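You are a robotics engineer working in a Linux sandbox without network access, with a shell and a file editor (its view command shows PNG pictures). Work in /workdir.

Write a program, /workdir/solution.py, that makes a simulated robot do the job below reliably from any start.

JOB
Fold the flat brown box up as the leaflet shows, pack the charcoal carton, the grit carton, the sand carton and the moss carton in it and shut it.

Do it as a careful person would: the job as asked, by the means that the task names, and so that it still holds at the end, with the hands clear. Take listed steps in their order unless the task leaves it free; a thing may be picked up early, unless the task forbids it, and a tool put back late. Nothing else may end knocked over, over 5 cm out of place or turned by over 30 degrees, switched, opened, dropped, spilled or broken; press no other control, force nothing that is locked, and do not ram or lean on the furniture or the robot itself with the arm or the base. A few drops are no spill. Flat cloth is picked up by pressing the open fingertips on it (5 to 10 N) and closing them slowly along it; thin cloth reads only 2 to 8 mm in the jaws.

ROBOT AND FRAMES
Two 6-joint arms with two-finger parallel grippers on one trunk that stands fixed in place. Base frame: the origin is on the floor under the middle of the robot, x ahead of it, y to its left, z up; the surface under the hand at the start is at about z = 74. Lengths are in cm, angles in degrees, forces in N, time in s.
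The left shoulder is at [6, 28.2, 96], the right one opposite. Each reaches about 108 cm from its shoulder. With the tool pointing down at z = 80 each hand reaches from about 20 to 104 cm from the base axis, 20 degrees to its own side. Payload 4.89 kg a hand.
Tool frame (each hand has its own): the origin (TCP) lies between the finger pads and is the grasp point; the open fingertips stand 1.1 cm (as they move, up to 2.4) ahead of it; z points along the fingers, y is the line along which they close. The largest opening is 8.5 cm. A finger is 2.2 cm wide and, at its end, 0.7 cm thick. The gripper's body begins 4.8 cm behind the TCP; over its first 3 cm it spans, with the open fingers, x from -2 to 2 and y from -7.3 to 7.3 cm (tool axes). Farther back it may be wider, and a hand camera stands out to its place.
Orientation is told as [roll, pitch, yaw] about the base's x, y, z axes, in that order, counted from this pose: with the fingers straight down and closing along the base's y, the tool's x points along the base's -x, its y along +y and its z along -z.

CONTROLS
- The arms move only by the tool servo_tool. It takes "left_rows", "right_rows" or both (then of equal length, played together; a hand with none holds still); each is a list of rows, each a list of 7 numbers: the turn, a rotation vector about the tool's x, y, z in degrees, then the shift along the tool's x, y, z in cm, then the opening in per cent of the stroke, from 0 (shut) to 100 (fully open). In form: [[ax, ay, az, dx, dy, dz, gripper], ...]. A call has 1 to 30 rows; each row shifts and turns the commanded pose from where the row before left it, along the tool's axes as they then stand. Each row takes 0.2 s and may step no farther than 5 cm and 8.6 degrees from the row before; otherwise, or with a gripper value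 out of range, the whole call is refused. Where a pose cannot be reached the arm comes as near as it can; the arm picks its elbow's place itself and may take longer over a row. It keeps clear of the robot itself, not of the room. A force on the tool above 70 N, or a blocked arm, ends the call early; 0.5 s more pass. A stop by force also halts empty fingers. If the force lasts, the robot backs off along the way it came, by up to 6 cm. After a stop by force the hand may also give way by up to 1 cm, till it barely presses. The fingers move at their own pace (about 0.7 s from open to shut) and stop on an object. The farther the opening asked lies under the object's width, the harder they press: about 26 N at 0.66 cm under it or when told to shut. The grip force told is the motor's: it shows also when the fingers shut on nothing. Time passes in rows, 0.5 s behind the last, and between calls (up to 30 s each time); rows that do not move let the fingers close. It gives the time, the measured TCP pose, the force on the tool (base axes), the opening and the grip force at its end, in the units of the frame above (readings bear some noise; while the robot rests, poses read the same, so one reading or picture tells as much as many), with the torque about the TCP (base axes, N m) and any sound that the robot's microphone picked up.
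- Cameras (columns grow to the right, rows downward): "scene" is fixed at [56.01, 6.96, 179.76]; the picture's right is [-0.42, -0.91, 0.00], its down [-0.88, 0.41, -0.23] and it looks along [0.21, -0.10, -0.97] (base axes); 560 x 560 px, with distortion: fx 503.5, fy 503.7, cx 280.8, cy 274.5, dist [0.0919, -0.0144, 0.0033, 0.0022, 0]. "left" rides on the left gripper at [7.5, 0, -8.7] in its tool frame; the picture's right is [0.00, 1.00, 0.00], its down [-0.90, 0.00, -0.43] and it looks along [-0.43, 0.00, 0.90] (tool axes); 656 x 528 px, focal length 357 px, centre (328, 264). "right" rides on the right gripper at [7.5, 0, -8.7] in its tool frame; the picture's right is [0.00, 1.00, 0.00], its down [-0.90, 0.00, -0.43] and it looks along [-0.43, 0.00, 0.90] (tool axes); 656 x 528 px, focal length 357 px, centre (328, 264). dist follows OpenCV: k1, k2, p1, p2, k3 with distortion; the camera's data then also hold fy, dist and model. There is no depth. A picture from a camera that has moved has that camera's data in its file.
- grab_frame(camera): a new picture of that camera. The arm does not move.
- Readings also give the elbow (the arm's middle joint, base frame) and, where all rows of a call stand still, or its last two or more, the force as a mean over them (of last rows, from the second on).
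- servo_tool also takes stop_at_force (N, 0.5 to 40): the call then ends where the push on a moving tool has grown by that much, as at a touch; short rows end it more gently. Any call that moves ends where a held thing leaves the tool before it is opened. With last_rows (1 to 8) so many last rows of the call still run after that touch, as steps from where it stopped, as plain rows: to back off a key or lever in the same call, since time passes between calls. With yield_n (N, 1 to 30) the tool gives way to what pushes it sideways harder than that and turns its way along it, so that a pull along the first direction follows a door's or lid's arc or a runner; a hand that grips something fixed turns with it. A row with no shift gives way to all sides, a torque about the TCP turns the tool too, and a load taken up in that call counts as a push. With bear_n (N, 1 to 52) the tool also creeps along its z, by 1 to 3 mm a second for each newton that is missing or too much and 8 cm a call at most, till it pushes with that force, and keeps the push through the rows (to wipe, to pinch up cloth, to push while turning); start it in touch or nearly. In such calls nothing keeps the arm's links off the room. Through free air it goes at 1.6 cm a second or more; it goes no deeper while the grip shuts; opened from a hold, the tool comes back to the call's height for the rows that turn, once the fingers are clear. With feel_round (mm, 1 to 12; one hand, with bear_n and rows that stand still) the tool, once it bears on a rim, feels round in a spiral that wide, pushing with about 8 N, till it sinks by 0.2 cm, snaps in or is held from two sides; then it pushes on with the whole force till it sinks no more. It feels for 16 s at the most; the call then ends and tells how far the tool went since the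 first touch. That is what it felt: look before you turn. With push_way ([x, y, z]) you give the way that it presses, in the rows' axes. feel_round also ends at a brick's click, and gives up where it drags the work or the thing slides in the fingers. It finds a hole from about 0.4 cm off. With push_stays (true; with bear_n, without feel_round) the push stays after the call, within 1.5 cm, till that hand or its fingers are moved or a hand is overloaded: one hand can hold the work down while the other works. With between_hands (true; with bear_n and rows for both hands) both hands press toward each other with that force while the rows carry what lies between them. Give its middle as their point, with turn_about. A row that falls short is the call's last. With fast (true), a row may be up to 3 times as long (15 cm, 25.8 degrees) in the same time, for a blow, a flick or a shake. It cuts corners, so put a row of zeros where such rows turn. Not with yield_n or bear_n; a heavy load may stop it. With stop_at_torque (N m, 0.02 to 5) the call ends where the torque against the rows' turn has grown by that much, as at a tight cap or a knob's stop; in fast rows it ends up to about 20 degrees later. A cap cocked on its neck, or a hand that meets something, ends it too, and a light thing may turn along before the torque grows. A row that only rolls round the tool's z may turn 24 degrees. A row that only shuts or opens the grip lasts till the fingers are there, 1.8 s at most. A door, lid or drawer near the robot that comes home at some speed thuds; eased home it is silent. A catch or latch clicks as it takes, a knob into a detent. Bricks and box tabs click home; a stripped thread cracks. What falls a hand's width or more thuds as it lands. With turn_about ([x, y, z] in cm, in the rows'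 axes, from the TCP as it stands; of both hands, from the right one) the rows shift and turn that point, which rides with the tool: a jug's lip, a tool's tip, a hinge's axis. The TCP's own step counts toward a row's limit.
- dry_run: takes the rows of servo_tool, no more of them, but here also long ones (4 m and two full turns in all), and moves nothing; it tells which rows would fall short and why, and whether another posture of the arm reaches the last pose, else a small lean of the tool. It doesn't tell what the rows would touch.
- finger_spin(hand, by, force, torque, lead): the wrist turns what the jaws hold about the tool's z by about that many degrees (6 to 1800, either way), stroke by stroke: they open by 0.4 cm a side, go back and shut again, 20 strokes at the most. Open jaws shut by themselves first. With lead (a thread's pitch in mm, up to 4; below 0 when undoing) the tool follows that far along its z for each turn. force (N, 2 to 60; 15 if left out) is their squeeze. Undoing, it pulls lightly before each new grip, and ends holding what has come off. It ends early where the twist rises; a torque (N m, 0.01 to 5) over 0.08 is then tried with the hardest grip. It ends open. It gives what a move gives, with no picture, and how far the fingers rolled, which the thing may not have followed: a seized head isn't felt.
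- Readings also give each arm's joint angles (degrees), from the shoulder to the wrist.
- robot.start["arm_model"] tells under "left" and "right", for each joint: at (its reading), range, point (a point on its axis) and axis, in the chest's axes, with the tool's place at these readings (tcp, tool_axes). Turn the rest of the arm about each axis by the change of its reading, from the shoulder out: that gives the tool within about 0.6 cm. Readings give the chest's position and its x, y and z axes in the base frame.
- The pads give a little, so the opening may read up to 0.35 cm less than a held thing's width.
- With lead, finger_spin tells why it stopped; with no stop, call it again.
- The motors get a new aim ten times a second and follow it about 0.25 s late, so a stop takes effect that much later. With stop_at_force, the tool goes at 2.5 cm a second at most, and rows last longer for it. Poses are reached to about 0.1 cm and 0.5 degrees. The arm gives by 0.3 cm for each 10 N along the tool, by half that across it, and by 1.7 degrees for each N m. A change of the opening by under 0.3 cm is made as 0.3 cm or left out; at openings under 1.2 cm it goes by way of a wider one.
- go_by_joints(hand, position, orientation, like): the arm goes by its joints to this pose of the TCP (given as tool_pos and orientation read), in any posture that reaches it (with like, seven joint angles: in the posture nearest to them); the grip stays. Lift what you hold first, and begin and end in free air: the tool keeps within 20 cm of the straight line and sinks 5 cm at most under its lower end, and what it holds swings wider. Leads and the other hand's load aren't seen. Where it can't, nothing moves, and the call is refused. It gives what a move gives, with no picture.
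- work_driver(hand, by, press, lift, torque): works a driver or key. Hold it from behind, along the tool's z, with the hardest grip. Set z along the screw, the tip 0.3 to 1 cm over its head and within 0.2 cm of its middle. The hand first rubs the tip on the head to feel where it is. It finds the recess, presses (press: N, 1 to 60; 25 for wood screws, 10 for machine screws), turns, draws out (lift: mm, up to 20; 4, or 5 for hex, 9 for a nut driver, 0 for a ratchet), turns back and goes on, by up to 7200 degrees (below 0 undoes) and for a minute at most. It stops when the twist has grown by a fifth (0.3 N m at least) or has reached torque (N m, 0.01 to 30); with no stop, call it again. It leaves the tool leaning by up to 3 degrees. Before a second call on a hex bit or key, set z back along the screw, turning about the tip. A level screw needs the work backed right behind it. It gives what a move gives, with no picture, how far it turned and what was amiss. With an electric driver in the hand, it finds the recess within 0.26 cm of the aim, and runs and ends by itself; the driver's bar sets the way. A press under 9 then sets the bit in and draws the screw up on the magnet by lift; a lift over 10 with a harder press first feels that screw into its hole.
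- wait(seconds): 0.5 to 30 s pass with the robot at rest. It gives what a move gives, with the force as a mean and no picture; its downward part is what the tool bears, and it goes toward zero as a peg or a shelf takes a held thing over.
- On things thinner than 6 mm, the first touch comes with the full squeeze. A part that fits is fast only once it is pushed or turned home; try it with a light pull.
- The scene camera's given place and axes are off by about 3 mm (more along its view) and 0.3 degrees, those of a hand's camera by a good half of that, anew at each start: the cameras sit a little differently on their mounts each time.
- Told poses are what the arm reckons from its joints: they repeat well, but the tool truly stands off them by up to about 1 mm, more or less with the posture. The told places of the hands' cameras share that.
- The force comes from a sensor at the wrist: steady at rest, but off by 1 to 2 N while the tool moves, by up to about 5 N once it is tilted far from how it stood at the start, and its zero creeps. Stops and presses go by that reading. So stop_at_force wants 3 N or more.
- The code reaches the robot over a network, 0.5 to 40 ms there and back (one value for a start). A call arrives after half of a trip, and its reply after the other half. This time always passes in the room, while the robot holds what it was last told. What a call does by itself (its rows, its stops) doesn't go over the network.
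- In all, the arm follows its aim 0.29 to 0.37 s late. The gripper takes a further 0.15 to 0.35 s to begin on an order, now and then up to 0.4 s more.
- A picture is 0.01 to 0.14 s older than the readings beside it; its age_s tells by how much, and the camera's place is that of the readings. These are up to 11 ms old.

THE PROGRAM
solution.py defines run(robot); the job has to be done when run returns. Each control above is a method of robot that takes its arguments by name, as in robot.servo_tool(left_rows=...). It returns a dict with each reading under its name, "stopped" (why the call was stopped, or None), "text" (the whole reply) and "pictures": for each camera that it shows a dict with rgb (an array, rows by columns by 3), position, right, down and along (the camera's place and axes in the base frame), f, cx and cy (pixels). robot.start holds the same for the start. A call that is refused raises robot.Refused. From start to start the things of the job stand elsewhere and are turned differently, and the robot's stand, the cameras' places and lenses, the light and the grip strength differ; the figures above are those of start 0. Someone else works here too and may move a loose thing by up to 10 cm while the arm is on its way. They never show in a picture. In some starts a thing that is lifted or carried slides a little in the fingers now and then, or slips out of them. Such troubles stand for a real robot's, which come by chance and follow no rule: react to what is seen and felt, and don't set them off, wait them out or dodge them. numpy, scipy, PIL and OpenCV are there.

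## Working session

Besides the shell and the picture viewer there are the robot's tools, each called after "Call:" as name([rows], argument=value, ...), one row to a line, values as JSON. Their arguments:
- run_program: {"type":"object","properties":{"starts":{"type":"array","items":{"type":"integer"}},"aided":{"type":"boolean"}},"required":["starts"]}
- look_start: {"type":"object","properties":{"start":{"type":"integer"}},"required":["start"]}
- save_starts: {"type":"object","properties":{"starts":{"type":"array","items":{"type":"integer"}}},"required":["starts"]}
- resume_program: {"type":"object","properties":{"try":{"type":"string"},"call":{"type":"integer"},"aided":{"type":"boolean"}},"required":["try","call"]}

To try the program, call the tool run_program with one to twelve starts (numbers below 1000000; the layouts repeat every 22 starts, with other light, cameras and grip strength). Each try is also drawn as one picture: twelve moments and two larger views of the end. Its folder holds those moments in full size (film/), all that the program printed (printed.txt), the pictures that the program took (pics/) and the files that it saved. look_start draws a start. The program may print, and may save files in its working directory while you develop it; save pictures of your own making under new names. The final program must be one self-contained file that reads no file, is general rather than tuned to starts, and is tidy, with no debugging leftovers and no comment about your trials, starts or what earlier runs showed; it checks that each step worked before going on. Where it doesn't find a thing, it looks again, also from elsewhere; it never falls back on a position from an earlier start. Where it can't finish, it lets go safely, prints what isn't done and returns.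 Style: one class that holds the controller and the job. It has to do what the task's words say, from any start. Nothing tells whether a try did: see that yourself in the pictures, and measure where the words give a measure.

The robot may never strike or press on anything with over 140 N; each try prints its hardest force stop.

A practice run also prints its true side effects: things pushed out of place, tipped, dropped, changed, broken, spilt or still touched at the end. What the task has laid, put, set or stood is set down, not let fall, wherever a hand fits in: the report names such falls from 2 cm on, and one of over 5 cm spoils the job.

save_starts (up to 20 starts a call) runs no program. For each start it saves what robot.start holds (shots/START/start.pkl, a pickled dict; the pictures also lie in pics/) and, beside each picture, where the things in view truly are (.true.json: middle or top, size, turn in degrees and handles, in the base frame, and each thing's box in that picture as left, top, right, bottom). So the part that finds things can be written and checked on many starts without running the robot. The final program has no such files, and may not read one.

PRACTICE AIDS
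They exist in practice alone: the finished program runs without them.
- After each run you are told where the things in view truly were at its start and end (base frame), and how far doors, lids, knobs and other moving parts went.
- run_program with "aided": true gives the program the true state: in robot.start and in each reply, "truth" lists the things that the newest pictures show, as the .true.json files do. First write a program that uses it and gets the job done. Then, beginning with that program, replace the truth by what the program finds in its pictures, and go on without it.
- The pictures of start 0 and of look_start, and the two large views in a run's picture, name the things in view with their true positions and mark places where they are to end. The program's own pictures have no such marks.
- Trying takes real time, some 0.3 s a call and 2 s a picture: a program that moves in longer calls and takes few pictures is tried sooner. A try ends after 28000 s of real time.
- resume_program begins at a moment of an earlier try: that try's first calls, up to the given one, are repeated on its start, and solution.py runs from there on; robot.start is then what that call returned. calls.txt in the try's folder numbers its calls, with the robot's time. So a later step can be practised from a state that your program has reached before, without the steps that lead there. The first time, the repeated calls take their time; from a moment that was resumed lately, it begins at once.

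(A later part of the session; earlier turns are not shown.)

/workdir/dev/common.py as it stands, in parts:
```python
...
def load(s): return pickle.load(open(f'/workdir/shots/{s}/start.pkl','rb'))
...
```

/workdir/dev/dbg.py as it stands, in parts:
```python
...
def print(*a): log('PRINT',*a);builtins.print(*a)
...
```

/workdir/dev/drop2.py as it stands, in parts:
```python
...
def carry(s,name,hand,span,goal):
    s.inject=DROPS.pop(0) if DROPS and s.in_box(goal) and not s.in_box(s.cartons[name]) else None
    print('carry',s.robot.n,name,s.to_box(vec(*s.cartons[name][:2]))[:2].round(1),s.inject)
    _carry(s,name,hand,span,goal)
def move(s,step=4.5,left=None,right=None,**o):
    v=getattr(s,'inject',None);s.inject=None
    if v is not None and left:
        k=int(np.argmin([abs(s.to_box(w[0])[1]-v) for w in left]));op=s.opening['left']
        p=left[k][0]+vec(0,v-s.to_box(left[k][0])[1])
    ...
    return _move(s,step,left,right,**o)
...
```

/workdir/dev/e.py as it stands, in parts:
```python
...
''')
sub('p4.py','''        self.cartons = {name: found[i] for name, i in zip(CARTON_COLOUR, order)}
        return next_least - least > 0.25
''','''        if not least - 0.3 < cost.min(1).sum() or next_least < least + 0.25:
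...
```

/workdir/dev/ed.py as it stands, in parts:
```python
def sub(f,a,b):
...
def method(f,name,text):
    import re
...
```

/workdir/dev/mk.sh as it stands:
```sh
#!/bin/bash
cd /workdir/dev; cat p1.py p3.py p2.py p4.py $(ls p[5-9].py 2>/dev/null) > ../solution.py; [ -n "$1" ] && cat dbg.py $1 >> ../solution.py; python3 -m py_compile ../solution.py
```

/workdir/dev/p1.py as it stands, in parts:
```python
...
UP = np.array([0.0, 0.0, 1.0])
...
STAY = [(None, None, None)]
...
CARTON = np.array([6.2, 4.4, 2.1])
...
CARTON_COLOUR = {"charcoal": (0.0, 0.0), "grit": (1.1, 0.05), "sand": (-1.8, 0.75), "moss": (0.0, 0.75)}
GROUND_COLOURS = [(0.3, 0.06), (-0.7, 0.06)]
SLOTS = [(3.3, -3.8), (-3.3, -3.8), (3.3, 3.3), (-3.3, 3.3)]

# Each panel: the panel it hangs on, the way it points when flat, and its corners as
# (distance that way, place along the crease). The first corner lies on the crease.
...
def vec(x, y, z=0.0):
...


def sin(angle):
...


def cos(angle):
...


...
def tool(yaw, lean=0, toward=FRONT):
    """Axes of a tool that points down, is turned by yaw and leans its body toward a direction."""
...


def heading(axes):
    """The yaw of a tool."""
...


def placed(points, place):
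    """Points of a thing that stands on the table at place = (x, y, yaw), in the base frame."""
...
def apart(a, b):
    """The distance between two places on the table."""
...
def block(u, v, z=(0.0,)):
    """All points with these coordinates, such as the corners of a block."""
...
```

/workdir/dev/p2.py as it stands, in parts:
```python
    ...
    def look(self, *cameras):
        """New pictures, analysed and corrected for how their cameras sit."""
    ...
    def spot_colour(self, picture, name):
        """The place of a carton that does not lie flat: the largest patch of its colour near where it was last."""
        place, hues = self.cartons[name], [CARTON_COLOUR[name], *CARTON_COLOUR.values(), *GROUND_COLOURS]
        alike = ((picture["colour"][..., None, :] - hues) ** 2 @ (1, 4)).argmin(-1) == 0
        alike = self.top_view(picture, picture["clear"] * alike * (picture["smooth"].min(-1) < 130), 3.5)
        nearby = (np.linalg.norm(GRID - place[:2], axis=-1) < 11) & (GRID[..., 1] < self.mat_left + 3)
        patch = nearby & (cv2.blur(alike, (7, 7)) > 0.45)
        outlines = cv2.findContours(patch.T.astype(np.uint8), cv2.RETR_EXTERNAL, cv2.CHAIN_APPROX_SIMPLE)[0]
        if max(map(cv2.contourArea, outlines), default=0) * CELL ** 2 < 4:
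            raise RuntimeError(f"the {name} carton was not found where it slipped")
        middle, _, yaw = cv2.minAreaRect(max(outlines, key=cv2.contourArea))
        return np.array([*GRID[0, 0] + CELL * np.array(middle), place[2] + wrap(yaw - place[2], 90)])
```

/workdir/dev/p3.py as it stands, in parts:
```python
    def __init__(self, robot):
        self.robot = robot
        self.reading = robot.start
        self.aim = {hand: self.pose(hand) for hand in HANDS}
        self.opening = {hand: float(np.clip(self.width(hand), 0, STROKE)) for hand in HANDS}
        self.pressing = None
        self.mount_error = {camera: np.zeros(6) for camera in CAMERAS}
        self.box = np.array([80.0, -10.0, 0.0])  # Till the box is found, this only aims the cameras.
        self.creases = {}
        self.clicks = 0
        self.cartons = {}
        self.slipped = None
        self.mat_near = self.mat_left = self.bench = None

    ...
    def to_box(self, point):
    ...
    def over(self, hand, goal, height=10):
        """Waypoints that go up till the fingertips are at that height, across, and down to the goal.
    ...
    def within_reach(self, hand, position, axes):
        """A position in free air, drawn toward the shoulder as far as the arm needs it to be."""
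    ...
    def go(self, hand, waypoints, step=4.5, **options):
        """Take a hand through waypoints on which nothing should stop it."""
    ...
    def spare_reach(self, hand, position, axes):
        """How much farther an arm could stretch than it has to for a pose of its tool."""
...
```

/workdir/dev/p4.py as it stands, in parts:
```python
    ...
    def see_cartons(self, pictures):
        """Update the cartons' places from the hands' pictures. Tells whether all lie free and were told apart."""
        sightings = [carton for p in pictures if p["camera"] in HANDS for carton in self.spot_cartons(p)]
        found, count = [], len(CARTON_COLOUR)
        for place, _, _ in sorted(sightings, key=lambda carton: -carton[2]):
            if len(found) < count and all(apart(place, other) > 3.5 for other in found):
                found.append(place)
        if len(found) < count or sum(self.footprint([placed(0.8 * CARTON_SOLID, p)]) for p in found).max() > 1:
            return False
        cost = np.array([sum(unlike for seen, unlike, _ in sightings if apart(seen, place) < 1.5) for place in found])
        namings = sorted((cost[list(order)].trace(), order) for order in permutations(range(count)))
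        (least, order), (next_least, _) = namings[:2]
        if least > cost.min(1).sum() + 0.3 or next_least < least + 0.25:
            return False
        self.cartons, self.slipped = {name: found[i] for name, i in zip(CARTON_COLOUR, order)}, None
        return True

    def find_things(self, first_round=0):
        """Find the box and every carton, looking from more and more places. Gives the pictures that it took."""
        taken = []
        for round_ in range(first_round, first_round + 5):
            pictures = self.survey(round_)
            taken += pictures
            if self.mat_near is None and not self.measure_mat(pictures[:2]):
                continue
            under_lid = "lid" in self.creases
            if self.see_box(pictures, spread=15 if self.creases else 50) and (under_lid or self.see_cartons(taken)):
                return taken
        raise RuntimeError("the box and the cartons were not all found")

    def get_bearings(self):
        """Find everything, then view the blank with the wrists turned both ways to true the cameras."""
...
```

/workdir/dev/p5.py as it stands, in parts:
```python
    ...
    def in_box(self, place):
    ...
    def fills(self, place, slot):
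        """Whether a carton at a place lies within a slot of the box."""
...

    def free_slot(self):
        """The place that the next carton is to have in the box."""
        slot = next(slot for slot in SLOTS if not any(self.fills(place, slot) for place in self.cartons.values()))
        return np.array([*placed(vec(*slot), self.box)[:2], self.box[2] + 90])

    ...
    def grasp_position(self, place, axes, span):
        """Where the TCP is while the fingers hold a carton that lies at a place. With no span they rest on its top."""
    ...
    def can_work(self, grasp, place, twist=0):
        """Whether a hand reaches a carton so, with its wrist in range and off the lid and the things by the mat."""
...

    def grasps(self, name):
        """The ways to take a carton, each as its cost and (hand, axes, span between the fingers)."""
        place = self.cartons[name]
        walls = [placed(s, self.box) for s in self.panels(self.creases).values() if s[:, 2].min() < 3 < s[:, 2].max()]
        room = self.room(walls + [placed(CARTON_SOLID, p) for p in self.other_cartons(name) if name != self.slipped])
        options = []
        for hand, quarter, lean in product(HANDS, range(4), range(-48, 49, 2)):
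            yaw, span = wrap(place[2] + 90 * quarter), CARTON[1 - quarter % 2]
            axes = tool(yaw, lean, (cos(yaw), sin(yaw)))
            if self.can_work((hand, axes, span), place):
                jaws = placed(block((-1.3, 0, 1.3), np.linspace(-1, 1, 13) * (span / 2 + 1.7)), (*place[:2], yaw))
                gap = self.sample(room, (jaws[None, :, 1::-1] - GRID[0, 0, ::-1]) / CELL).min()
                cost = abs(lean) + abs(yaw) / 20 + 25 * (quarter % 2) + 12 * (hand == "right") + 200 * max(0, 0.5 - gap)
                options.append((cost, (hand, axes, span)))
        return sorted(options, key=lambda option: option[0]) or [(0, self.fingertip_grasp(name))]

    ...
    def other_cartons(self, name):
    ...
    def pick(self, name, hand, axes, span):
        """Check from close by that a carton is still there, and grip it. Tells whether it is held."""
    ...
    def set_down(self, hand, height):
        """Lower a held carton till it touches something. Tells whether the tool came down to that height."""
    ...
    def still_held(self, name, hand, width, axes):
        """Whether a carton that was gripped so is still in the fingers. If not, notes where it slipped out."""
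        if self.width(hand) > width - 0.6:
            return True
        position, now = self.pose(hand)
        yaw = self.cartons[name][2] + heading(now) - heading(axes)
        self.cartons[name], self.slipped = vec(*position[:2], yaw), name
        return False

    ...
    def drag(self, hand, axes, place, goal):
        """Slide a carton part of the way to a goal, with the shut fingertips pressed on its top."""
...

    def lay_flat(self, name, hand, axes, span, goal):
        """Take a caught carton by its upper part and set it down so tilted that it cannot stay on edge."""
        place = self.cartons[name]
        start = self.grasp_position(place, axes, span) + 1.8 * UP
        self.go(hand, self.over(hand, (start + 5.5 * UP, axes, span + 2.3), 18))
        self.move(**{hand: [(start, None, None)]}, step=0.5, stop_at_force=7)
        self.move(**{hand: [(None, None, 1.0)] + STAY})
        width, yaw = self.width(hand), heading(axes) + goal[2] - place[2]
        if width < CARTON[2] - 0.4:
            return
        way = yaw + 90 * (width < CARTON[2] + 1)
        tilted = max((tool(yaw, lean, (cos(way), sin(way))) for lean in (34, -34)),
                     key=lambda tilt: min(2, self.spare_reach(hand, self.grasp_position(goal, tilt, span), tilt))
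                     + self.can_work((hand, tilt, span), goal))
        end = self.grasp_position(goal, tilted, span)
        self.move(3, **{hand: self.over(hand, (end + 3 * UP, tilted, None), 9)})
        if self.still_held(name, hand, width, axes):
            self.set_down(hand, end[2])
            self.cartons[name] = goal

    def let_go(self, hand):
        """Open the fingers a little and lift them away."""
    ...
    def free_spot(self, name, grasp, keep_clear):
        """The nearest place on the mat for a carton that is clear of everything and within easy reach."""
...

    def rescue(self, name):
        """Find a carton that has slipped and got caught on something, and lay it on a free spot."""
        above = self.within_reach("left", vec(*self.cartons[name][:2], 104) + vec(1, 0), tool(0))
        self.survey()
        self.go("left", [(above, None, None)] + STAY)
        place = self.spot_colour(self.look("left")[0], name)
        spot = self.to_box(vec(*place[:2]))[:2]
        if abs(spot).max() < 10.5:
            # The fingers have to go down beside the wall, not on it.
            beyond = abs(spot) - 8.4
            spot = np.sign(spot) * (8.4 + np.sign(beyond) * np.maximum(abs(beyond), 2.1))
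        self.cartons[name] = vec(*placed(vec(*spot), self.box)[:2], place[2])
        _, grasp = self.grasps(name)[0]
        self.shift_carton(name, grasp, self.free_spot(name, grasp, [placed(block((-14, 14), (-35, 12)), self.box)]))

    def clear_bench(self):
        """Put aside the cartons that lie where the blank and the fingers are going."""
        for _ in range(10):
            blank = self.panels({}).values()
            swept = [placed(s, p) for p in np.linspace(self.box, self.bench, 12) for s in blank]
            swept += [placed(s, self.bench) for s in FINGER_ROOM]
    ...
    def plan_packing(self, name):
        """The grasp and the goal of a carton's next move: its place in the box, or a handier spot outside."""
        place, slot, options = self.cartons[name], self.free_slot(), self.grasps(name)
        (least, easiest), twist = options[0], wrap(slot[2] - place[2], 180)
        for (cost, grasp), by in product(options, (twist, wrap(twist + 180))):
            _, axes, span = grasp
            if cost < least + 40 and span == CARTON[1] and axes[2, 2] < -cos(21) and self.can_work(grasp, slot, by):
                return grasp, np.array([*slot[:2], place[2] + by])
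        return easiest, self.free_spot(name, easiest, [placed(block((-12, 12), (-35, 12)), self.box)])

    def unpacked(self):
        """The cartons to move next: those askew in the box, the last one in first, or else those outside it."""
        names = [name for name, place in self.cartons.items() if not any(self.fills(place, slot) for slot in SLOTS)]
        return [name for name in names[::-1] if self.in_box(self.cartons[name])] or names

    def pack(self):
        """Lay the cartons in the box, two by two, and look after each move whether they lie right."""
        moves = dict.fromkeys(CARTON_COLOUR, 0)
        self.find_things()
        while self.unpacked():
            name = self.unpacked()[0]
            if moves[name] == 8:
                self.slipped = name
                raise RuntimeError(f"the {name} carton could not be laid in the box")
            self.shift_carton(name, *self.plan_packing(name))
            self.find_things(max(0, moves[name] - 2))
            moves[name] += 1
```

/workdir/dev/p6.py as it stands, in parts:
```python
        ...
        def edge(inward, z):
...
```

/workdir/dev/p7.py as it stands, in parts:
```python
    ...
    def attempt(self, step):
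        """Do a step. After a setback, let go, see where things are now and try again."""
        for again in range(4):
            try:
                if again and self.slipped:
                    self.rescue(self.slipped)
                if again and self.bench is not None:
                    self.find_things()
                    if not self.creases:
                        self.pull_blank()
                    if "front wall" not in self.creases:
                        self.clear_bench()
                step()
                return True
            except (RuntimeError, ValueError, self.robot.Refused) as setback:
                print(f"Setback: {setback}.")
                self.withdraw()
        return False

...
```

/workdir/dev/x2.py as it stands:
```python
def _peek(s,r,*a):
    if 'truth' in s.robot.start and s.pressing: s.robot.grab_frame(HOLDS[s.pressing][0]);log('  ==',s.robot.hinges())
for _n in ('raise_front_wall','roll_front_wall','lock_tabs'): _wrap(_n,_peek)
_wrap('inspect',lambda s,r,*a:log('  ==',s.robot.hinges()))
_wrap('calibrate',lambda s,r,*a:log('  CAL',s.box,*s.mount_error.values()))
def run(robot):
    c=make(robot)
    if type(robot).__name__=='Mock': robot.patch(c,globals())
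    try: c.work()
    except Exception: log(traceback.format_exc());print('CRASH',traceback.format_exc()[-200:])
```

```bash
cd /workdir/dev; L=../runs/099_start1122/log.txt; grep -v "survey\|BOX\|let_go" $L | sed -n '/carry 90/,/SPOT 169/p' | sed 's/charcoal.*grit/grit/; s/sand .*//' | cut -c1-130 | head -24; echo; grep -v "survey\|BOX\|let_go" $L | sed -n '/carry 202/,$p' | sed 's/grit.*sand/sand/; s/moss .*//' | cut -c1-130 | head -50
```

```text
PRINT carry 90 grit [19.8 22.4] 8.7
91 t=509 attempt:1200>pack:898>shift_carton:823>carry:1280>carry:773 l [-1.01  6.21  8.24] F[0.  0.7 0.4] w5.61 
92 t=510 attempt:1200>pack:898>shift_carton:823>carry:1280>carry:773 l [-1.02  6.22  8.25] F[0.  0.5 0.3] w5.61 
93 t=512 attempt:1200>pack:898>shift_carton:823>carry:1280>carry:773 l [-1.02  6.21 10.86] F[-0.1  0.1  0.2] w3.41 
  CARTONS True grit [ 68.74  -1.39 -94.5 ] 
100 t=525 attempt:1200>pack:898>shift_carton:822>pick:733 l [-0.9   7.51 11.42] F[0.  0.1 0.5] w6.2 
  CARTONS True grit [ 68.38  -1.39 -88.5 ] 
108 t=538 attempt:1200>pack:898>shift_carton:822>pick:733 l [-1.28  7.44 11.41] F[0.2 0.3 1.1] w6.2 
  CARTONS False grit [ 68.38  -1.39 -88.5 ] 
  CARTONS True grit [ 68.51  -1.39 -91.5 ] 
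120 t=556 attempt:1200>pack:898>shift_carton:822>pick:733 l [-1.19  7.62 11.38] F[ 0.6 -0.   0.8] w6.2 
  CARTONS True grit [ 68.49  -1.3  -91.5 ] 
128 t=568 attempt:1200>pack:898>shift_carton:822>pick:733 l [-1.2   7.69 11.38] F[-0.3  0.1  1.6] w6.2 
  CARTONS False grit [ 68.49  -1.3  -91.5 ] 
  CARTONS True grit [ 68.48  -1.38 -90.  ] 
140 t=591 attempt:1200>pack:898>shift_carton:822>pick:733 l [-1.22  7.44 11.38] F[0.8 0.2 1.2] w6.2 
  CARTONS True grit [ 68.38  -1.38 -90.  ] 
148 t=605 attempt:1200>pack:898>shift_carton:822>pick:733 l [-1.27  7.51 11.35] F[ 0.4 -0.   0.3] w6.2 
  CARTONS False grit [ 68.38  -1.38 -90.  ] 
  CARTONS True grit [ 68.49  -1.4  -91.5 ] 
PRINT Setback: the grit carton could not be laid in the box.
160 t=625 attempt:1204>withdraw:1185 l [ 5.34 11.84 38.9 ] F[0.2 0.8 0.3] w8.53 
161 t=626 attempt:1204>withdraw:1186 l [ 5.34 11.84 38.9 ] F[0.3 1.  0.5] w8.53 
162 t=627 attempt:1204>withdraw:1185 r [  8.18 -25.98  38.89] F[ 1.2 -0.3  0.2] w8.53 

PRINT carry 202 sand [11.1 16.8] 8
203 t=696 attempt:1200>pack:898>shift_carton:823>carry:1280>carry:773 l [3.21 5.51 8.21] F[ 0.1 -0.1  0.5] w5.61 
204 t=698 attempt:1200>pack:898>shift_carton:823>carry:1280>carry:773 l [3.21 5.52 8.22] F[ 0.1 -0.   0.5] w5.61 
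205 t=699 attempt:1200>pack:898>shift_carton:823>carry:1280>carry:773 l [ 3.21  5.52 10.83] F[-0.1 -0.1 -0.5] w3.41 
  CARTONS True charcoal [ 72.72 -12.82 -91.5 ] sand [ 72.6   -6.76 -87.  ] 
212 t=713 attempt:1200>pack:898>shift_carton:822>pick:733 l [ 2.95  2.15 11.27] F[-0.2 -0.1  0.2] w6.2 
  CARTONS True charcoal [ 72.7  -12.83 -91.5 ] sand [ 72.65  -6.76 -88.5 ] 
220 t=726 attempt:1200>pack:898>shift_carton:822>pick:733 l [ 3.    2.16 11.3 ] F[ 0.1 -0.4  0.1] w6.2 
  CARTONS True charcoal [ 72.81 -12.82 -90.  ] sand [ 72.65  -6.76 -88.5 ] 
228 t=740 attempt:1200>pack:898>shift_carton:822>pick:733 l [ 3.03  2.16 11.29] F[-0.2 -0.4  1. ] w6.2 
  CARTONS True charcoal [ 72.66 -12.81 -91.5 ] sand [ 72.77  -6.77 -85.5 ] 
236 t=753 attempt:1200>pack:898>shift_carton:822>pick:733 l [ 3.24  2.09 11.27] F[-0.5  0.   0.6] w6.2 
  CARTONS True charcoal [ 72.78 -12.84 -91.5 ] sand [ 72.6   -7.47 -91.5 ] 
244 t=766 attempt:1200>pack:898>shift_carton:822>pick:733 l [ 3.06  1.53 11.25] F[-0.4  0.3  0.6] w6.2 
  CARTONS True charcoal [ 72.72 -12.85 -90.  ] sand [ 72.95  -6.93 -81.  ] 
252 t=779 attempt:1200>pack:898>shift_carton:822>pick:733 l [ 3.39  2.01 11.24] F[ 0.2 -0.5  1.2] w6.2 
  CARTONS True charcoal [ 72.8  -12.83 -91.5 ] sand [ 72.65  -6.76 -88.5 ] 
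260 t=792 attempt:1200>pack:898>shift_carton:822>pick:733 l [ 3.05  2.19 11.2 ] F[-0.3 -0.5  0.6] w6.2 
  CARTONS True charcoal [ 72.65 -12.83 -91.5 ] sand [ 72.68  -5.68 -84.  ] 
268 t=804 attempt:1200>pack:898>shift_carton:822>pick:733 l [-0.91 20.17 10.79] F[0.1 0.2 0.5] w6.2 
270 t=806 attempt:1200>pack:898>shift_carton:822>pick:740 l [-0.93 20.29  3.31] F[0.  0.3 0.8] w6.2 
271 t=807 attempt:1200>pack:898>shift_carton:822>pick:741 l [-0.92 20.28  0.85] F[0.1 0.5 0.7] w6.2 
272 t=810 attempt:1200>pack:898>shift_carton:822>pick:743 l [-0.91 20.28  0.5 ] F[0.1 0.7 0.8] w4.28 
PRINT carry 272 
273 t=814 attempt:1200>pack:898>shift_carton:823>carry:1280>carry:773 l [-3.26 11.06  7.95] F[-0.4  0.8  0.3] w5.55 
274 t=815 attempt:1200>pack:898>shift_carton:823>carry:1280>carry:773 l [-3.26 11.07  7.95] F[-0.5  0.8  0.3] w5.55 
275 t=817 attempt:1200>pack:898>shift_carton:823>carry:1280>carry:773 l [-3.27 11.08 10.64] F[-0.  -0.2 -0.3] w3.35 
  CARTONS False charcoal [ 72.65 -12.83 -91.5 ] sand [ 72.68  -5.68 -84.  ] 
  CARTONS False charcoal [ 72.65 -12.83 -91.5 ] sand [ 72.68  -5.68 -84.  ] 
  CARTONS False charcoal [ 72.65 -12.83 -91.5 ] sand [ 72.68  -5.68 -84.  ] 
  CARTONS False charcoal [ 72.65 -12.83 -91.5 ] sand [ 72.68  -5.68 -84.  ] 
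  CARTONS False charcoal [ 72.65 -12.83 -91.5 ] sand [ 72.68  -5.68 -84.  ] 
PRINT Setback: the box and the cartons were not all found.
298 t=875 attempt:1204>withdraw:1185 l [ 4.58 20.13 38.72] F[ 0.   0.5 -0.4] w8.49 
299 t=876 attempt:1204>withdraw:1186 l [ 4.58 20.13 38.72] F[-0.1  0.5 -0.5] w8.49 
300 t=877 attempt:1204>withdraw:1185 r [  4.07 -26.06  38.87] F[1.1 0.1 0.1] w8.53 
301 t=878 attempt:1204>withdraw:1186 r [  4.07 -26.07  38.87] F[ 0.9 -0.4  0.2] w8.53 
306 t=882 attempt:1193>rescue:846 l [-2.2  11.28 28.69] F[0.1 0.9 0.3] w8.49 
PRINT   SPOT 307 
308 t=885 attempt:1193>rescue:855>shift_carton:821>lay_flat:790 l [-3.17 12.75  8.24] F[0.  0.6 0.6] w6.67 
309 t=888 attempt:1193>rescue:855>shift_carton:821>lay_flat:791 l [-3.18 12.72  2.74] F[0.2 0.2 0.3] w6.67 
310 t=890 attempt:1193>rescue:855>shift_carton:821>lay_flat:792 l [-3.2  12.72  2.27] F[0.2 0.2 1.2] w4.31 
311 t=892 attempt:1193>rescue:855>shift_carton:821>lay_flat:801 l [-3.08 17.08  4.07] F[-0.6  1.1  1.6] w4.31 
312 t=894 t:1193>rescue:855>shift_carton:821>lay_flat:803>set_down:748 l [-3.1  17.07  2.38] F[-0.3  0.4  3.3] w4.31 stopped in ro
  CARTONS True charcoal [ 72.71 -12.82 -91.5 ] sand [ 72.61  -6.78 -87.  ] 
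  CARTONS True charcoal [ 72.8  -12.83 -91.5 ] sand [ 72.6   -6.78 -87.  ] 
323 t=910 attempt:1200>pack:898>shift_carton:822>pick:733 l [ 3.08  2.11 11.35] F[-0.3  0.9  1.5] w6.23 
  CARTONS True charcoal [ 72.82 -12.83 -91.5 ] sand [ 72.59  -6.76 -87.  ] 
331 t=923 attempt:1200>pack:898>shift_carton:822>pick:733 l [ 3.05  2.18 11.35] F[-0.2  0.6  0.4] w6.23 
  CARTONS True charcoal [ 72.8  -12.83 -91.5 ] sand [ 72.63  -6.76 -90.  ] 
```

```bash
cd /workdir/dev; mkdir -p bak15; cp p?.py bak15; python - <<'E'
from ed import *
sub('p3.py','''        self.slipped = None
''','''        self.stray = None  # The carton that has slipped from the fingers or won't be gripped, and may not lie flat.
''')
sub('p4.py','''        self.cartons, self.slipped = {name: found[i] for name, i in zip(CARTON_COLOUR, order)}, None
''','''        self.cartons = {name: found[i] for name, i in zip(CARTON_COLOUR, order)}
''')
sub('p4.py','''first_round + 5):''','''first_round + 6):''')
sub('p4.py','''                return taken
''','''                return taken
            if self.stray and round_ > first_round and self.rescue(self.stray):
                taken = []
''')
sub('p7.py','''                if again and self.slipped:
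                    self.rescue(self.slipped)
''','')
sub('p2.py','''        """The place of a carton that does not lie flat: the largest patch of its colour near where it was last."""
''','''        """The place of a carton however it lies: the largest patch of its colour near where it was last, or None."""
''')
sub('p2.py','''            raise RuntimeError(f"the {name} carton was not found where it slipped")
''','''            return None
''')
method('p5.py','free_slot','''
    def free_slot(self, name):
        """The place that a carton is to have in the box."""
        slot = next(slot for slot in SLOTS if not any(self.fills(place, slot) for place in self.other_cartons(name)))
        return np.array([*placed(vec(*slot), self.box)[:2], self.box[2] + 90])
''')
sub('p5.py','''    def grasps(self, name):
        """The ways to take a carton, each as its cost and (hand, axes, span between the fingers)."""
''','''    def grasps(self, name, caught=False):
        """The ways to take a carton, each as its cost and (hand, axes, span between the fingers).

        One that has got caught on something is taken above the tops of the others.
        """
''')
sub('p5.py',''' if name != self.slipped])''',''' if not caught])''')
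sub('p5.py','''self.cartons[name], self.slipped =''','''self.cartons[name], self.stray =''')
sub('p5.py','''self.free_slot(), ''','''self.free_slot(name), ''')
method('p5.py','lay_flat','''
    def lay_flat(self, name, hand, axes, span, goal):
        """Take a caught carton by its upper part and set it down so tilted that it cannot stay on edge."""
        place = self.cartons[name]
        start = self.grasp_position(place, axes, span) + 1.8 * UP
        self.go(hand, self.over(hand, (self.within_reach(hand, start + 5.5 * UP, axes), axes, span + 2.3), 18))
        self.move(**{hand: [(start, None, None)]}, step=0.5, stop_at_force=7)
        self.move(**{hand: [(None, None, 1.0)] + STAY})
        width, yaw = self.width(hand), heading(axes) + goal[2] - place[2]
        if width < CARTON[2] - 0.4:
            return
        way = yaw + 90 * (width < CARTON[2] + 1)
        tilted = max((tool(yaw, lean, (cos(way), sin(way))) for lean in (34, -34)),
                     key=lambda tilt: min(2, self.spare_reach(hand, self.grasp_position(goal, tilt, span), tilt))
                     + self.can_work((hand, tilt, span), goal))
        end = self.grasp_position(goal, tilted, span)
        self.move(3, **{hand: self.over(hand, (end + 3 * UP, tilted, None), 9)})
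        if self.still_held(name, hand, width, axes):
            self.set_down(hand, end[2])
            self.cartons[name] = goal
''')
method('p5.py','shift_carton','''
    def shift_carton(self, name, grasp, goal, caught=False):
        """Try once to move a carton. The next look tells where it ended."""
        hand, axes, span = grasp
        lookout = self.aim["right"]
        if hand == "right":
            self.go("left", [(self.aim["left"][0] + vec(0, 14), None, None)])
        if not span:
            self.drag(hand, axes, self.cartons[name], goal)
        elif caught:
            self.lay_flat(name, hand, axes, span, goal)
        elif self.pick(name, hand, axes, span):
            self.stray = None
            self.carry(name, hand, span, goal)
        self.let_go(hand)
        if hand == "right":
            self.go(hand, self.over(hand, (*lookout, None), 14))
''')
method('p5.py','rescue','''
    def rescue(self, name):
        """Look from close by for a carton that may have got caught, and lay it aside. Tells whether it was seen."""
        lookout, self.stray = self.aim["left"], name
        self.go("left", [(self.within_reach("left", vec(*self.cartons[name][:2], 104), tool(0)), None, None)] + STAY)
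        place = self.spot_colour(self.look("left")[0], name)
        self.go("left", [(*lookout, None)])
        if place is None:
            return False
        spot = self.to_box(vec(*place[:2]))[:2]
        if abs(spot).max() < 10.5:
            # The fingers have to go down beside the wall, not on it.
            beyond = abs(spot) - 8.4
            spot = np.sign(spot) * (8.4 + np.sign(beyond) * np.maximum(abs(beyond), 2.1))
        self.cartons[name] = vec(*placed(vec(*spot), self.box)[:2], place[2])
        _, grasp = self.grasps(name, caught=True)[0]
        goal = self.free_spot(name, grasp, [placed(block((-14, 14), (-35, 12)), self.box)])
        self.shift_carton(name, grasp, goal, caught=True)
        return True
''')
method('p5.py','unpacked','''
    def unpacked(self):
        """The cartons to move next: those amiss in the box, the last one in first, or else those outside it."""
        names = [name for name, place in self.cartons.items()
                 if name == self.stray or not any(self.fills(place, slot) for slot in SLOTS)]
        return [name for name in names[::-1] if self.in_box(self.cartons[name])] or names
''')
method('p5.py','pack','''
    def pack(self):
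        """Lay the cartons in the box, two by two, and look after each move whether they lie right."""
        moves = dict.fromkeys(CARTON_COLOUR, 0)
        self.find_things()
        while self.unpacked():
            name = self.unpacked()[0]
            if moves[name] == 8:
                raise RuntimeError(f"the {name} carton could not be laid in the box")
            before = self.cartons[name]
            self.shift_carton(name, *self.plan_packing(name))
            self.find_things(max(0, moves[name] - 2))
            moves[name] += 1
            if name in self.unpacked() and apart(before, self.cartons[name]) < 1.5 and self.rescue(name):
                self.find_things()
''')
sub('p1.py','''GROUND_COLOURS = [(0.3, 0.06), (-0.7, 0.06)]
SLOTS = [(3.3, -3.8), (-3.3, -3.8), (3.3, 3.3), (-3.3, 3.3)]
''','''SLOTS = [(3.3, -3.8), (-3.3, -3.8), (3.3, 3.3), (-3.3, 3.3)]
MAT_COLOUR, CARD_COLOUR = (0.3, 0.06), (-0.7, 0.06)
''')
sub('p2.py','*GROUND_COLOURS]','MAT_COLOUR, CARD_COLOUR]')
E
grep -n slipped p?.py; python drop2.py "box=np.array([69.8,-9,0.]),mat_left=25" "[12.7,None,8.7,None,8,None,13.5,10,2,5,None]"
```

```text
p3.py:12:        self.stray = None  # The carton that has slipped from the fingers or won't be gripped, and may not lie flat.
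p5.py:93:        """Whether a carton that was gripped so is still in the fingers. If not, notes where it slipped out."""
```

Call:
resume_program(try="085_start1122", call=148)

```text
start 1122: the program ran to its end; ended at 829 s after 277 calls; force stops 0; side effects: kit moss was dropped, not set down; moss carton was let fall 6 cm into its place; picture: runs/100_start1122/film.png
truly, at the start (base frame, cm): flat brown box middle [81.8, -15.7, 74.2], turned -174.0 degrees; charcoal carton middle [79.8, 17.4, 75.0], turned 56.0 degrees; flat brown box inside top [81.8, -15.8, 74.3], turned -174.0 degrees; grit carton middle [97.6, 10.4, 75.0], turned -100.0 degrees; sand carton middle [80.7, 7.9, 75.0], turned 39.0 degrees; moss carton middle [68.8, 11.4, 75.0], turned 173.0 degrees; flat brown box right back ear middle [71.7, -28.0, 74.2], turned to -0.0 degrees (shut 90.0, open 0.0); flat brown box right side middle [70.5, -16.8, 74.2], turned to -0.0 degrees (shut 90.0, open 0.0); finial middle [68.2, 33.4, 75.4], turned -90.0 degrees; flat brown box back wall middle [82.9, -27.0, 74.2], turned to -0.1 degrees (shut 90.0, open 0.0); flat brown box right lid wing middle [73.8, -39.1, 74.1], turned to -0.0 degrees (shut 90.0, open 0.0); finial middle [72.8, 33.4, 75.4], turned -90.0 degrees; finial middle [68.2, 38.0, 75.4], turned -90.0 degrees; flat brown box lid middle [84.0, -37.7, 74.1], turned to 0.1 degrees (shut 90.0, open 0.0); finial middle [72.8, 38.0, 75.4], turned -90.0 degrees; corner post middle [81.8, 36.5, 81.9], turned -90.0 degrees
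truly, at the end (base frame, cm): flat brown box middle [69.8, -9.0, 74.1], turned -180.0 degrees; charcoal carton middle [72.9, -12.5, 75.3], turned -89.0 degrees; flat brown box inside top [69.8, -9.1, 74.3], turned -180.0 degrees; grit carton middle [66.4, -12.8, 75.3], turned 91.0 degrees; sand carton middle [72.8, -5.6, 75.3], turned 91.0 degrees; moss carton middle [66.2, -5.6, 75.3], turned 90.0 degrees; flat brown box lid flap middle [69.9, -37.3, 84.0], turned to 81.8 degrees (shut 90.0, open 0.0); flat brown box right lid wing middle [61.6, -29.8, 81.1], turned to 88.8 degrees (shut 90.0, open 0.0); flat brown box lid middle [69.9, -30.2, 79.0], turned to -1.6 degrees (shut 90.0, open 0.0); flat brown box left lid wing middle [78.1, -29.7, 81.1], turned to 90.7 degrees (shut 90.0, open 0.0); flat brown box wall top middle [69.7, -0.6, 79.5], turned to 87.7 degrees (shut 90.0, open 0.0); flat brown box front wall middle [69.7, -0.3, 76.8], turned to 89.5 degrees (shut 90.0, open 0.0); flat brown box inner wall middle [69.7, -1.0, 76.9], turned to 91.5 degrees (shut 90.0, open 0.0); flat brown box right back ear middle [64.1, -17.4, 76.8], turned to 88.1 degrees (shut 90.0, open 0.0); flat brown box back wall middle [69.8, -20.1, 75.2], turned to 22.1 degrees (shut 90.0, open 0.0); flat brown box right side middle [61.1, -9.0, 76.8], turned to 90.0 degrees (shut 90.0, open 0.0)
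truly, parts that move: flat brown box right back ear turns from 90 (shut) to 0 (open) degrees: -0 at the start, -0 to 88.1 on the way, 88.1 at the end; flat brown box right side turns from 90 (shut) to 0 (open) degrees: -0 at the start, -0 to 90.2 on the way, 90 at the end; flat brown box back wall turns from 90 (shut) to 0 (open) degrees: -0.1 at the start, -0.1 to 22.1 on the way, 22.1 at the end; flat brown box right lid wing turns from 90 (shut) to 0 (open) degrees: -0 at the start, -0 to 88.8 on the way, 88.8 at the end; flat brown box lid turns from 90 (shut) to 0 (open) degrees: 0.1 at the start, -1.6 to 0.1 on the way, -1.6 at the end; flat brown box lid flap turns from 90 (shut) to 0 (open) degrees: 81.8 at the start, 81.8 to 81.8 on the way, 81.8 at the end; flat brown box left lid wing turns from 90 (shut) to 0 (open) degrees: 90.7 at the start, 90.7 to 90.7 on the way, 90.7 at the end; flat brown box wall top turns from 90 (shut) to 0 (open) degrees: 87.7 at the start, 87.7 to 87.7 on the way, 87.7 at the end
carry 9 charcoal [10.3 26. ] 12.7
  SPOT 24 charcoal [76.75  3.12 90.  ]
carry 41 charcoal [ 7.9 27.7] None
carry 54 grit [28.  18.9] None
carry 67 grit [19.8 22.1] 8.7
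carry 81 grit [-2.4  0.4] None
carry 94 sand [11.1 16.7] None
  SPOT 111 sand [ 73.03  -4.25 -96.34]
carry 128 sand [ 7.8 16.9] 8
  SPOT 143 sand [73.25 -2.62 90.  ]
carry 160 sand [ 7.9 19.5] None
carry 173 moss [-0.8 20.2] 13.5
carry 187 moss [-3.3 12.6] 10
  SPOT 202 moss [ 66.5   1.5 -90. ]
carry 219 moss [-3.  14.3] 2
  SPOT 238 moss [ 66.    -7.75 -90.  ]
carry 255 moss [-3.5 17.1] 5
carry 269 moss [-3.5  3. ] None
True 277
```

```bash
cd /workdir/dev; L=../runs/100_start1122/log.txt; grep -v "survey\|BOX" $L | sed -n '/carry 94/,/carry 128/p' | sed 's/charcoal.*sand/sand/; s/moss .*//; s/[a-z:0-9>]*shift_carton:8..>//' | cut -c1-230; cat ../runs/085_start1122/printed.txt; ls ../runs/085_start1122
```

```text
PRINT carry 94 sand [11.1 16.7] None
95 t=509 carry:1291>carry:778 l [3.31 3.3  7.88] F[ 0.   0.6 -0.7] w3.41 stopped in row 12 (left hand): the held thing left the tool; the commanded pose is now the measured one
96 t=511 let_go:813 l [3.31 3.31 8.02] F[ 0.1  0.6 -0.7] w4.53 
97 t=512 let_go:815 l [ 3.3   3.31 14.98] F[-0.4  0.6 -0.5] w4.53 
  CARTONS True sand [73.03 -5.84 85.5 ] 
102 t=523 pick:738 l [ 3.4   2.97 11.36] F[ 0.2 -0.2  0.7] w6.2 
104 t=525 let_go:813 l [ 3.4   2.97 11.71] F[ 0.2 -0.1  0.5] w7.32 
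105 t=526 let_go:815 l [ 3.44  2.96 18.7 ] F[-0.4  0.5 -0.5] w7.32 
  CARTONS True sand [ 73.06  -5.8  -94.5 ] 
110 t=535 attempt:1211>pack:912>rescue:851 l [ 3.48  3.06 28.92] F[0.2 0.4 0.1] w8.53 
PRINT   SPOT 111 sand [ 73.03  -4.25 -96.34]
112 t=537 attempt:1211>pack:912>rescue:853 l [ 4.49 20.02 38.92] F[ 0.1 -0.2  0.1] w8.53 
113 t=540 lay_flat:795 l [3.51 4.63 8.82] F[0.2 0.4 1.1] w6.73 
114 t=543 lay_flat:796 l [3.49 4.63 3.29] F[-0.3  0.3  1.3] w6.73 
115 t=545 lay_flat:797 l [3.49 4.6  2.82] F[-0.4 -0.7  2. ] w4.43 
116 t=548 lay_flat:806 l [ 8.03 17.09  4.28] F[0.5 1.1 1.2] w4.43 
117 t=550 lay_flat:808>set_down:753 l [ 8.02 17.08  1.13] F[-0.2  1.   1.2] w4.43 
118 t=551 let_go:813 l [ 8.03 17.19  1.29] F[-0.3  0.9  2.2] w5.52 
119 t=552 let_go:815 l [ 8.   17.16  8.24] F[0.2 0.1 0.8] w5.52 
  CARTONS True sand [77.27  8.18 82.5 ] 
124 t=563 pick:738 l [ 7.75 17.03 11.01] F[-0.1  1.1  1.4] w6.23 
126 t=564 pick:745 l [ 7.77 16.91  3.58] F[-0.2  0.2  0.9] w6.23 
127 t=566 pick:746 l [ 7.77 16.92  1.04] F[ 0.4 -0.3  0.6] w6.23 
128 t=568 pick:748 l [ 7.78 16.92  0.7 ] F[ 0.9 -0.2  0.7] w4.4 
PRINT carry 128 sand [ 7.8 16.9] 8
Setback: the box and the cartons were not all found.
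Setback: the box and the cartons were not all found.
Setback: the box and the cartons were not all found.
Setback: the box and the cartons were not all found.
Not done: packing the cartons, shutting the lid.
calls.txt
film
film.png
pics
printed.txt
solution.py
```

```bash
cd /workdir/dev; python - <<'E'
import json,glob
for s in (5,21):
    f=glob.glob(f'../shots/{s}/pics/*scene.true.json')[0]
    t=json.load(open(f));t=t if isinstance(t,list) else t['things']
    print(s,[(x['name'][:8],x['centre']) for x in t if x['name']=='flat brown box' or 'carton' in x['name']])
E
python drop2.py "box=np.array([69.8,-12,0.]),mat_left=15.5" "[9.3,None,12,None,7.6,None,8.5,11,6,None]"
```

```text
5 [('flat bro', [79.3, -21.8, 74.1]), ('charcoal', [70.5, 16.5, 75.0]), ('grit car', [64.4, -5.0, 75.0]), ('sand car', [87.1, 12.6, 75.0]), ('moss car', [76.8, 4.1, 75.0])]
21 [('flat bro', [81.3, -23.6, 74.1]), ('charcoal', [81.1, 16.0, 75.0]), ('grit car', [74.2, 5.7, 75.0]), ('sand car', [101.5, 10.6, 75.0]), ('moss car', [88.4, 5.2, 75.0])]
```

Call:
resume_program(try="084_start1127", call=167)

```text
start 1127: the program ran to its end; ended at 712 s after 196 calls; force stops 0; side effects: kit moss was dropped, not set down; sand carton was let fall 4 cm into its place; moss carton was let fall 6 cm into its place; picture: runs/101_start1127/film.png
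truly, at the start (base frame, cm): flat brown box middle [79.3, -21.8, 74.1], turned 166.0 degrees; charcoal carton middle [70.5, 16.5, 75.0], turned 89.0 degrees; flat brown box inside top [79.2, -22.0, 74.3], turned 166.0 degrees; grit carton middle [64.4, -4.9, 75.0], turned -106.0 degrees; sand carton middle [87.1, 12.7, 75.0], turned -29.0 degrees; moss carton middle [76.8, 4.1, 75.0], turned 129.0 degrees; flat brown box right back ear middle [65.7, -30.1, 74.1], turned to 0.0 degrees (shut 90.0, open 0.0); flat brown box right lid wing middle [64.0, -41.2, 74.1], turned to 0.0 degrees (shut 90.0, open 0.0); flat brown box back wall middle [76.6, -32.8, 74.1], turned to -0.0 degrees (shut 90.0, open 0.0); flat brown box lid middle [74.1, -43.3, 74.1], turned to 0.0 degrees (shut 90.0, open 0.0); flat brown box right side middle [68.3, -19.2, 74.1], turned to -0.0 degrees (shut 90.0, open 0.0); flat brown box lid flap middle [71.7, -53.4, 74.1], turned to 0.0 degrees (shut 90.0, open 0.0); flat brown box left lid wing middle [84.0, -46.1, 74.1], turned to 0.0 degrees (shut 90.0, open 0.0); flat brown box left back ear middle [87.6, -35.4, 74.1], turned to 0.0 degrees (shut 90.0, open 0.0); finial middle [68.2, 23.4, 75.4], turned -90.0 degrees; finial middle [68.2, 28.0, 75.4], turned -90.0 degrees
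truly, at the end (base frame, cm): flat brown box middle [70.0, -13.4, 74.1], turned -177.0 degrees; charcoal carton middle [73.5, -16.7, 75.3], turned -84.0 degrees; flat brown box inside top [70.0, -13.6, 74.3], turned -177.0 degrees; grit carton middle [66.9, -17.3, 75.3], turned -87.0 degrees; sand carton middle [73.2, -9.8, 75.3], turned 93.0 degrees; moss carton middle [66.4, -10.2, 75.3], turned 93.0 degrees; flat brown box lid flap middle [71.4, -42.4, 82.3], turned to 83.3 degrees (shut 90.0, open 0.0); flat brown box right lid wing middle [62.8, -35.1, 80.0], turned to 89.9 degrees (shut 90.0, open 0.0); flat brown box lid middle [71.0, -35.0, 77.9], turned to -1.3 degrees (shut 90.0, open 0.0); flat brown box left lid wing middle [79.2, -34.3, 80.0], turned to 91.7 degrees (shut 90.0, open 0.0); corner post middle [81.8, 26.5, 81.9], turned -90.0 degrees; finial middle [68.2, 23.4, 75.4], turned -90.0 degrees; corner post middle [86.4, 26.5, 81.9], turned -90.0 degrees; finial middle [72.8, 23.4, 75.4], turned -90.0 degrees; finial middle [68.2, 28.0, 75.4], turned -90.0 degrees; finial middle [72.8, 28.0, 75.4], turned -90.0 degrees
truly, parts that move: flat brown box right back ear turns from 90 (shut) to 0 (open) degrees: 0 at the start, -78.8 to 166.6 on the way, 88.5 at the end; flat brown box right lid wing turns from 90 (shut) to 0 (open) degrees: 0 at the start, 0 to 167 on the way, 89.9 at the end; flat brown box back wall turns from 90 (shut) to 0 (open) degrees: -0 at the start, -0.1 to 90.9 on the way, 17.1 at the end; flat brown box lid turns from 90 (shut) to 0 (open) degrees: 0 at the start, -2.1 to 4.7 on the way, -1.3 at the end; flat brown box right side turns from 90 (shut) to 0 (open) degrees: -0 at the start, -0.3 to 161.2 on the way,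 89.8 at the end; flat brown box lid flap turns from 90 (shut) to 0 (open) degrees: 0 at the start, 0 to 155.3 on the way, 83.3 at the end; flat brown box left lid wing turns from 90 (shut) to 0 (open) degrees: 0 at the start, 0 to 170.3 on the way, 91.7 at the end; flat brown box left back ear turns from 90 (shut) to 0 (open) degrees: 0 at the start, -78.9 to 166.8 on the way, 88.5 at the end
carry 9 charcoal [ 1.8 29.1] 9.3
carry 23 charcoal [ 2.3 13.5] None
carry 36 grit [-3.6 20. ] 12
  SPOT 55 grit [ 65.62  -2.25 -90.  ]
carry 72 grit [-3.4 16.3] None
carry 85 sand [18.4 24.9] 7.6
  SPOT 104 sand [ 73.07 -11.82 -80.54]
carry 121 sand [-1.7 17. ] None
carry 134 moss [ 7.8 17.2] 8.5
carry 148 moss [-2.7 16.7] 11
  SPOT 159 moss [66.46  2.99 80.54]
carry 174 moss [-2.5 15.8] 6
carry 188 moss [-3.2  3.9] None
True 196
```

```bash
cd /workdir/dev; mkdir -p bak16; cp p?.py bak16; cat allmock.sh; cat nm.py | head -40; nproc; ./mk.sh x2.py; timeout 500 ./allmock.sh 2>&1 | tail -30 | cut -c1-160
```

```text
for n in $(seq 0 21); do echo $n; done | xargs -P2 -I{} sh -c 'python3 mock.py {} > /tmp/mock_{}.txt 2>&1'; for n in $(seq 0 21); do grep -v -E "The box is|99, 99| calls " /tmp/mock_$n.txt | cut -c1-170 | tail -4 | sed "s/^/$n: /"; done
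import os;os.environ['OMP_NUM_THREADS']='1';os.environ['OPENBLAS_NUM_THREADS']='1'
from data import *
import multiprocessing as mp
cv2.setNumThreads(1)
def one(g):
    B,P,t,C=setup(g);ok=B.see_cartons(P)
    if not B.cartons: return g[0]['file'],'few'
    right=all(apart(B.cartons[n],C[n])<1.5 for n in C)
    return g[0]['file'],('ok' if right else 'WRONG') if ok else 'unsure'
if __name__=='__main__':
    items=[g for g in pickle.load(open('cset.pkl','rb')) if len(g)==3 and 'survey' in g[-1]['where'].split('>')[-1]];print(len(items))
    R=mp.Pool().map(one,items)
    import collections;print(collections.Counter(r[1] for r in R));print([r for r in R if r[1] in('WRONG','unsure')])
2
timeout: failed to run command ‘./allmock.sh’: Permission denied
```

```bash
cd /workdir/dev; timeout 560 bash allmock.sh 2>&1 | tail -30 | cut -c1-160; ./mk.sh; awk 'length>120' ../solution.py; python -m pyflakes ../solution.py 2>&1 | head; wc -l ../solution.py
```

```text
14: TypeError: 'NoneType' object is not subscriptable
14: 
15:     alike = ((picture["colour"][..., None, :] - hues) ** 2 @ (1, 4)).argmin(-1) == 0
15:               ~~~~~~~^^^^^^^^^^
15: TypeError: 'NoneType' object is not subscriptable
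15: 
16:     alike = ((picture["colour"][..., None, :] - hues) ** 2 @ (1, 4)).argmin(-1) == 0
16:               ~~~~~~~^^^^^^^^^^
16: TypeError: 'NoneType' object is not subscriptable
16: 
17:     alike = ((picture["colour"][..., None, :] - hues) ** 2 @ (1, 4)).argmin(-1) == 0
17:               ~~~~~~~^^^^^^^^^^
17: TypeError: 'NoneType' object is not subscriptable
17: 
18:     alike = ((picture["colour"][..., None, :] - hues) ** 2 @ (1, 4)).argmin(-1) == 0
18:               ~~~~~~~^^^^^^^^^^
18: TypeError: 'NoneType' object is not subscriptable
18: 
19:     alike = ((picture["colour"][..., None, :] - hues) ** 2 @ (1, 4)).argmin(-1) == 0
19:               ~~~~~~~^^^^^^^^^^
19: TypeError: 'NoneType' object is not subscriptable
19: 
20:     alike = ((picture["colour"][..., None, :] - hues) ** 2 @ (1, 4)).argmin(-1) == 0
20:               ~~~~~~~^^^^^^^^^^
20: TypeError: 'NoneType' object is not subscriptable
20: 
21:     alike = ((picture["colour"][..., None, :] - hues) ** 2 @ (1, 4)).argmin(-1) == 0
21:               ~~~~~~~^^^^^^^^^^
21: TypeError: 'NoneType' object is not subscriptable
21: 
python3.13: No module named pyflakes
1240 ../solution.py
```

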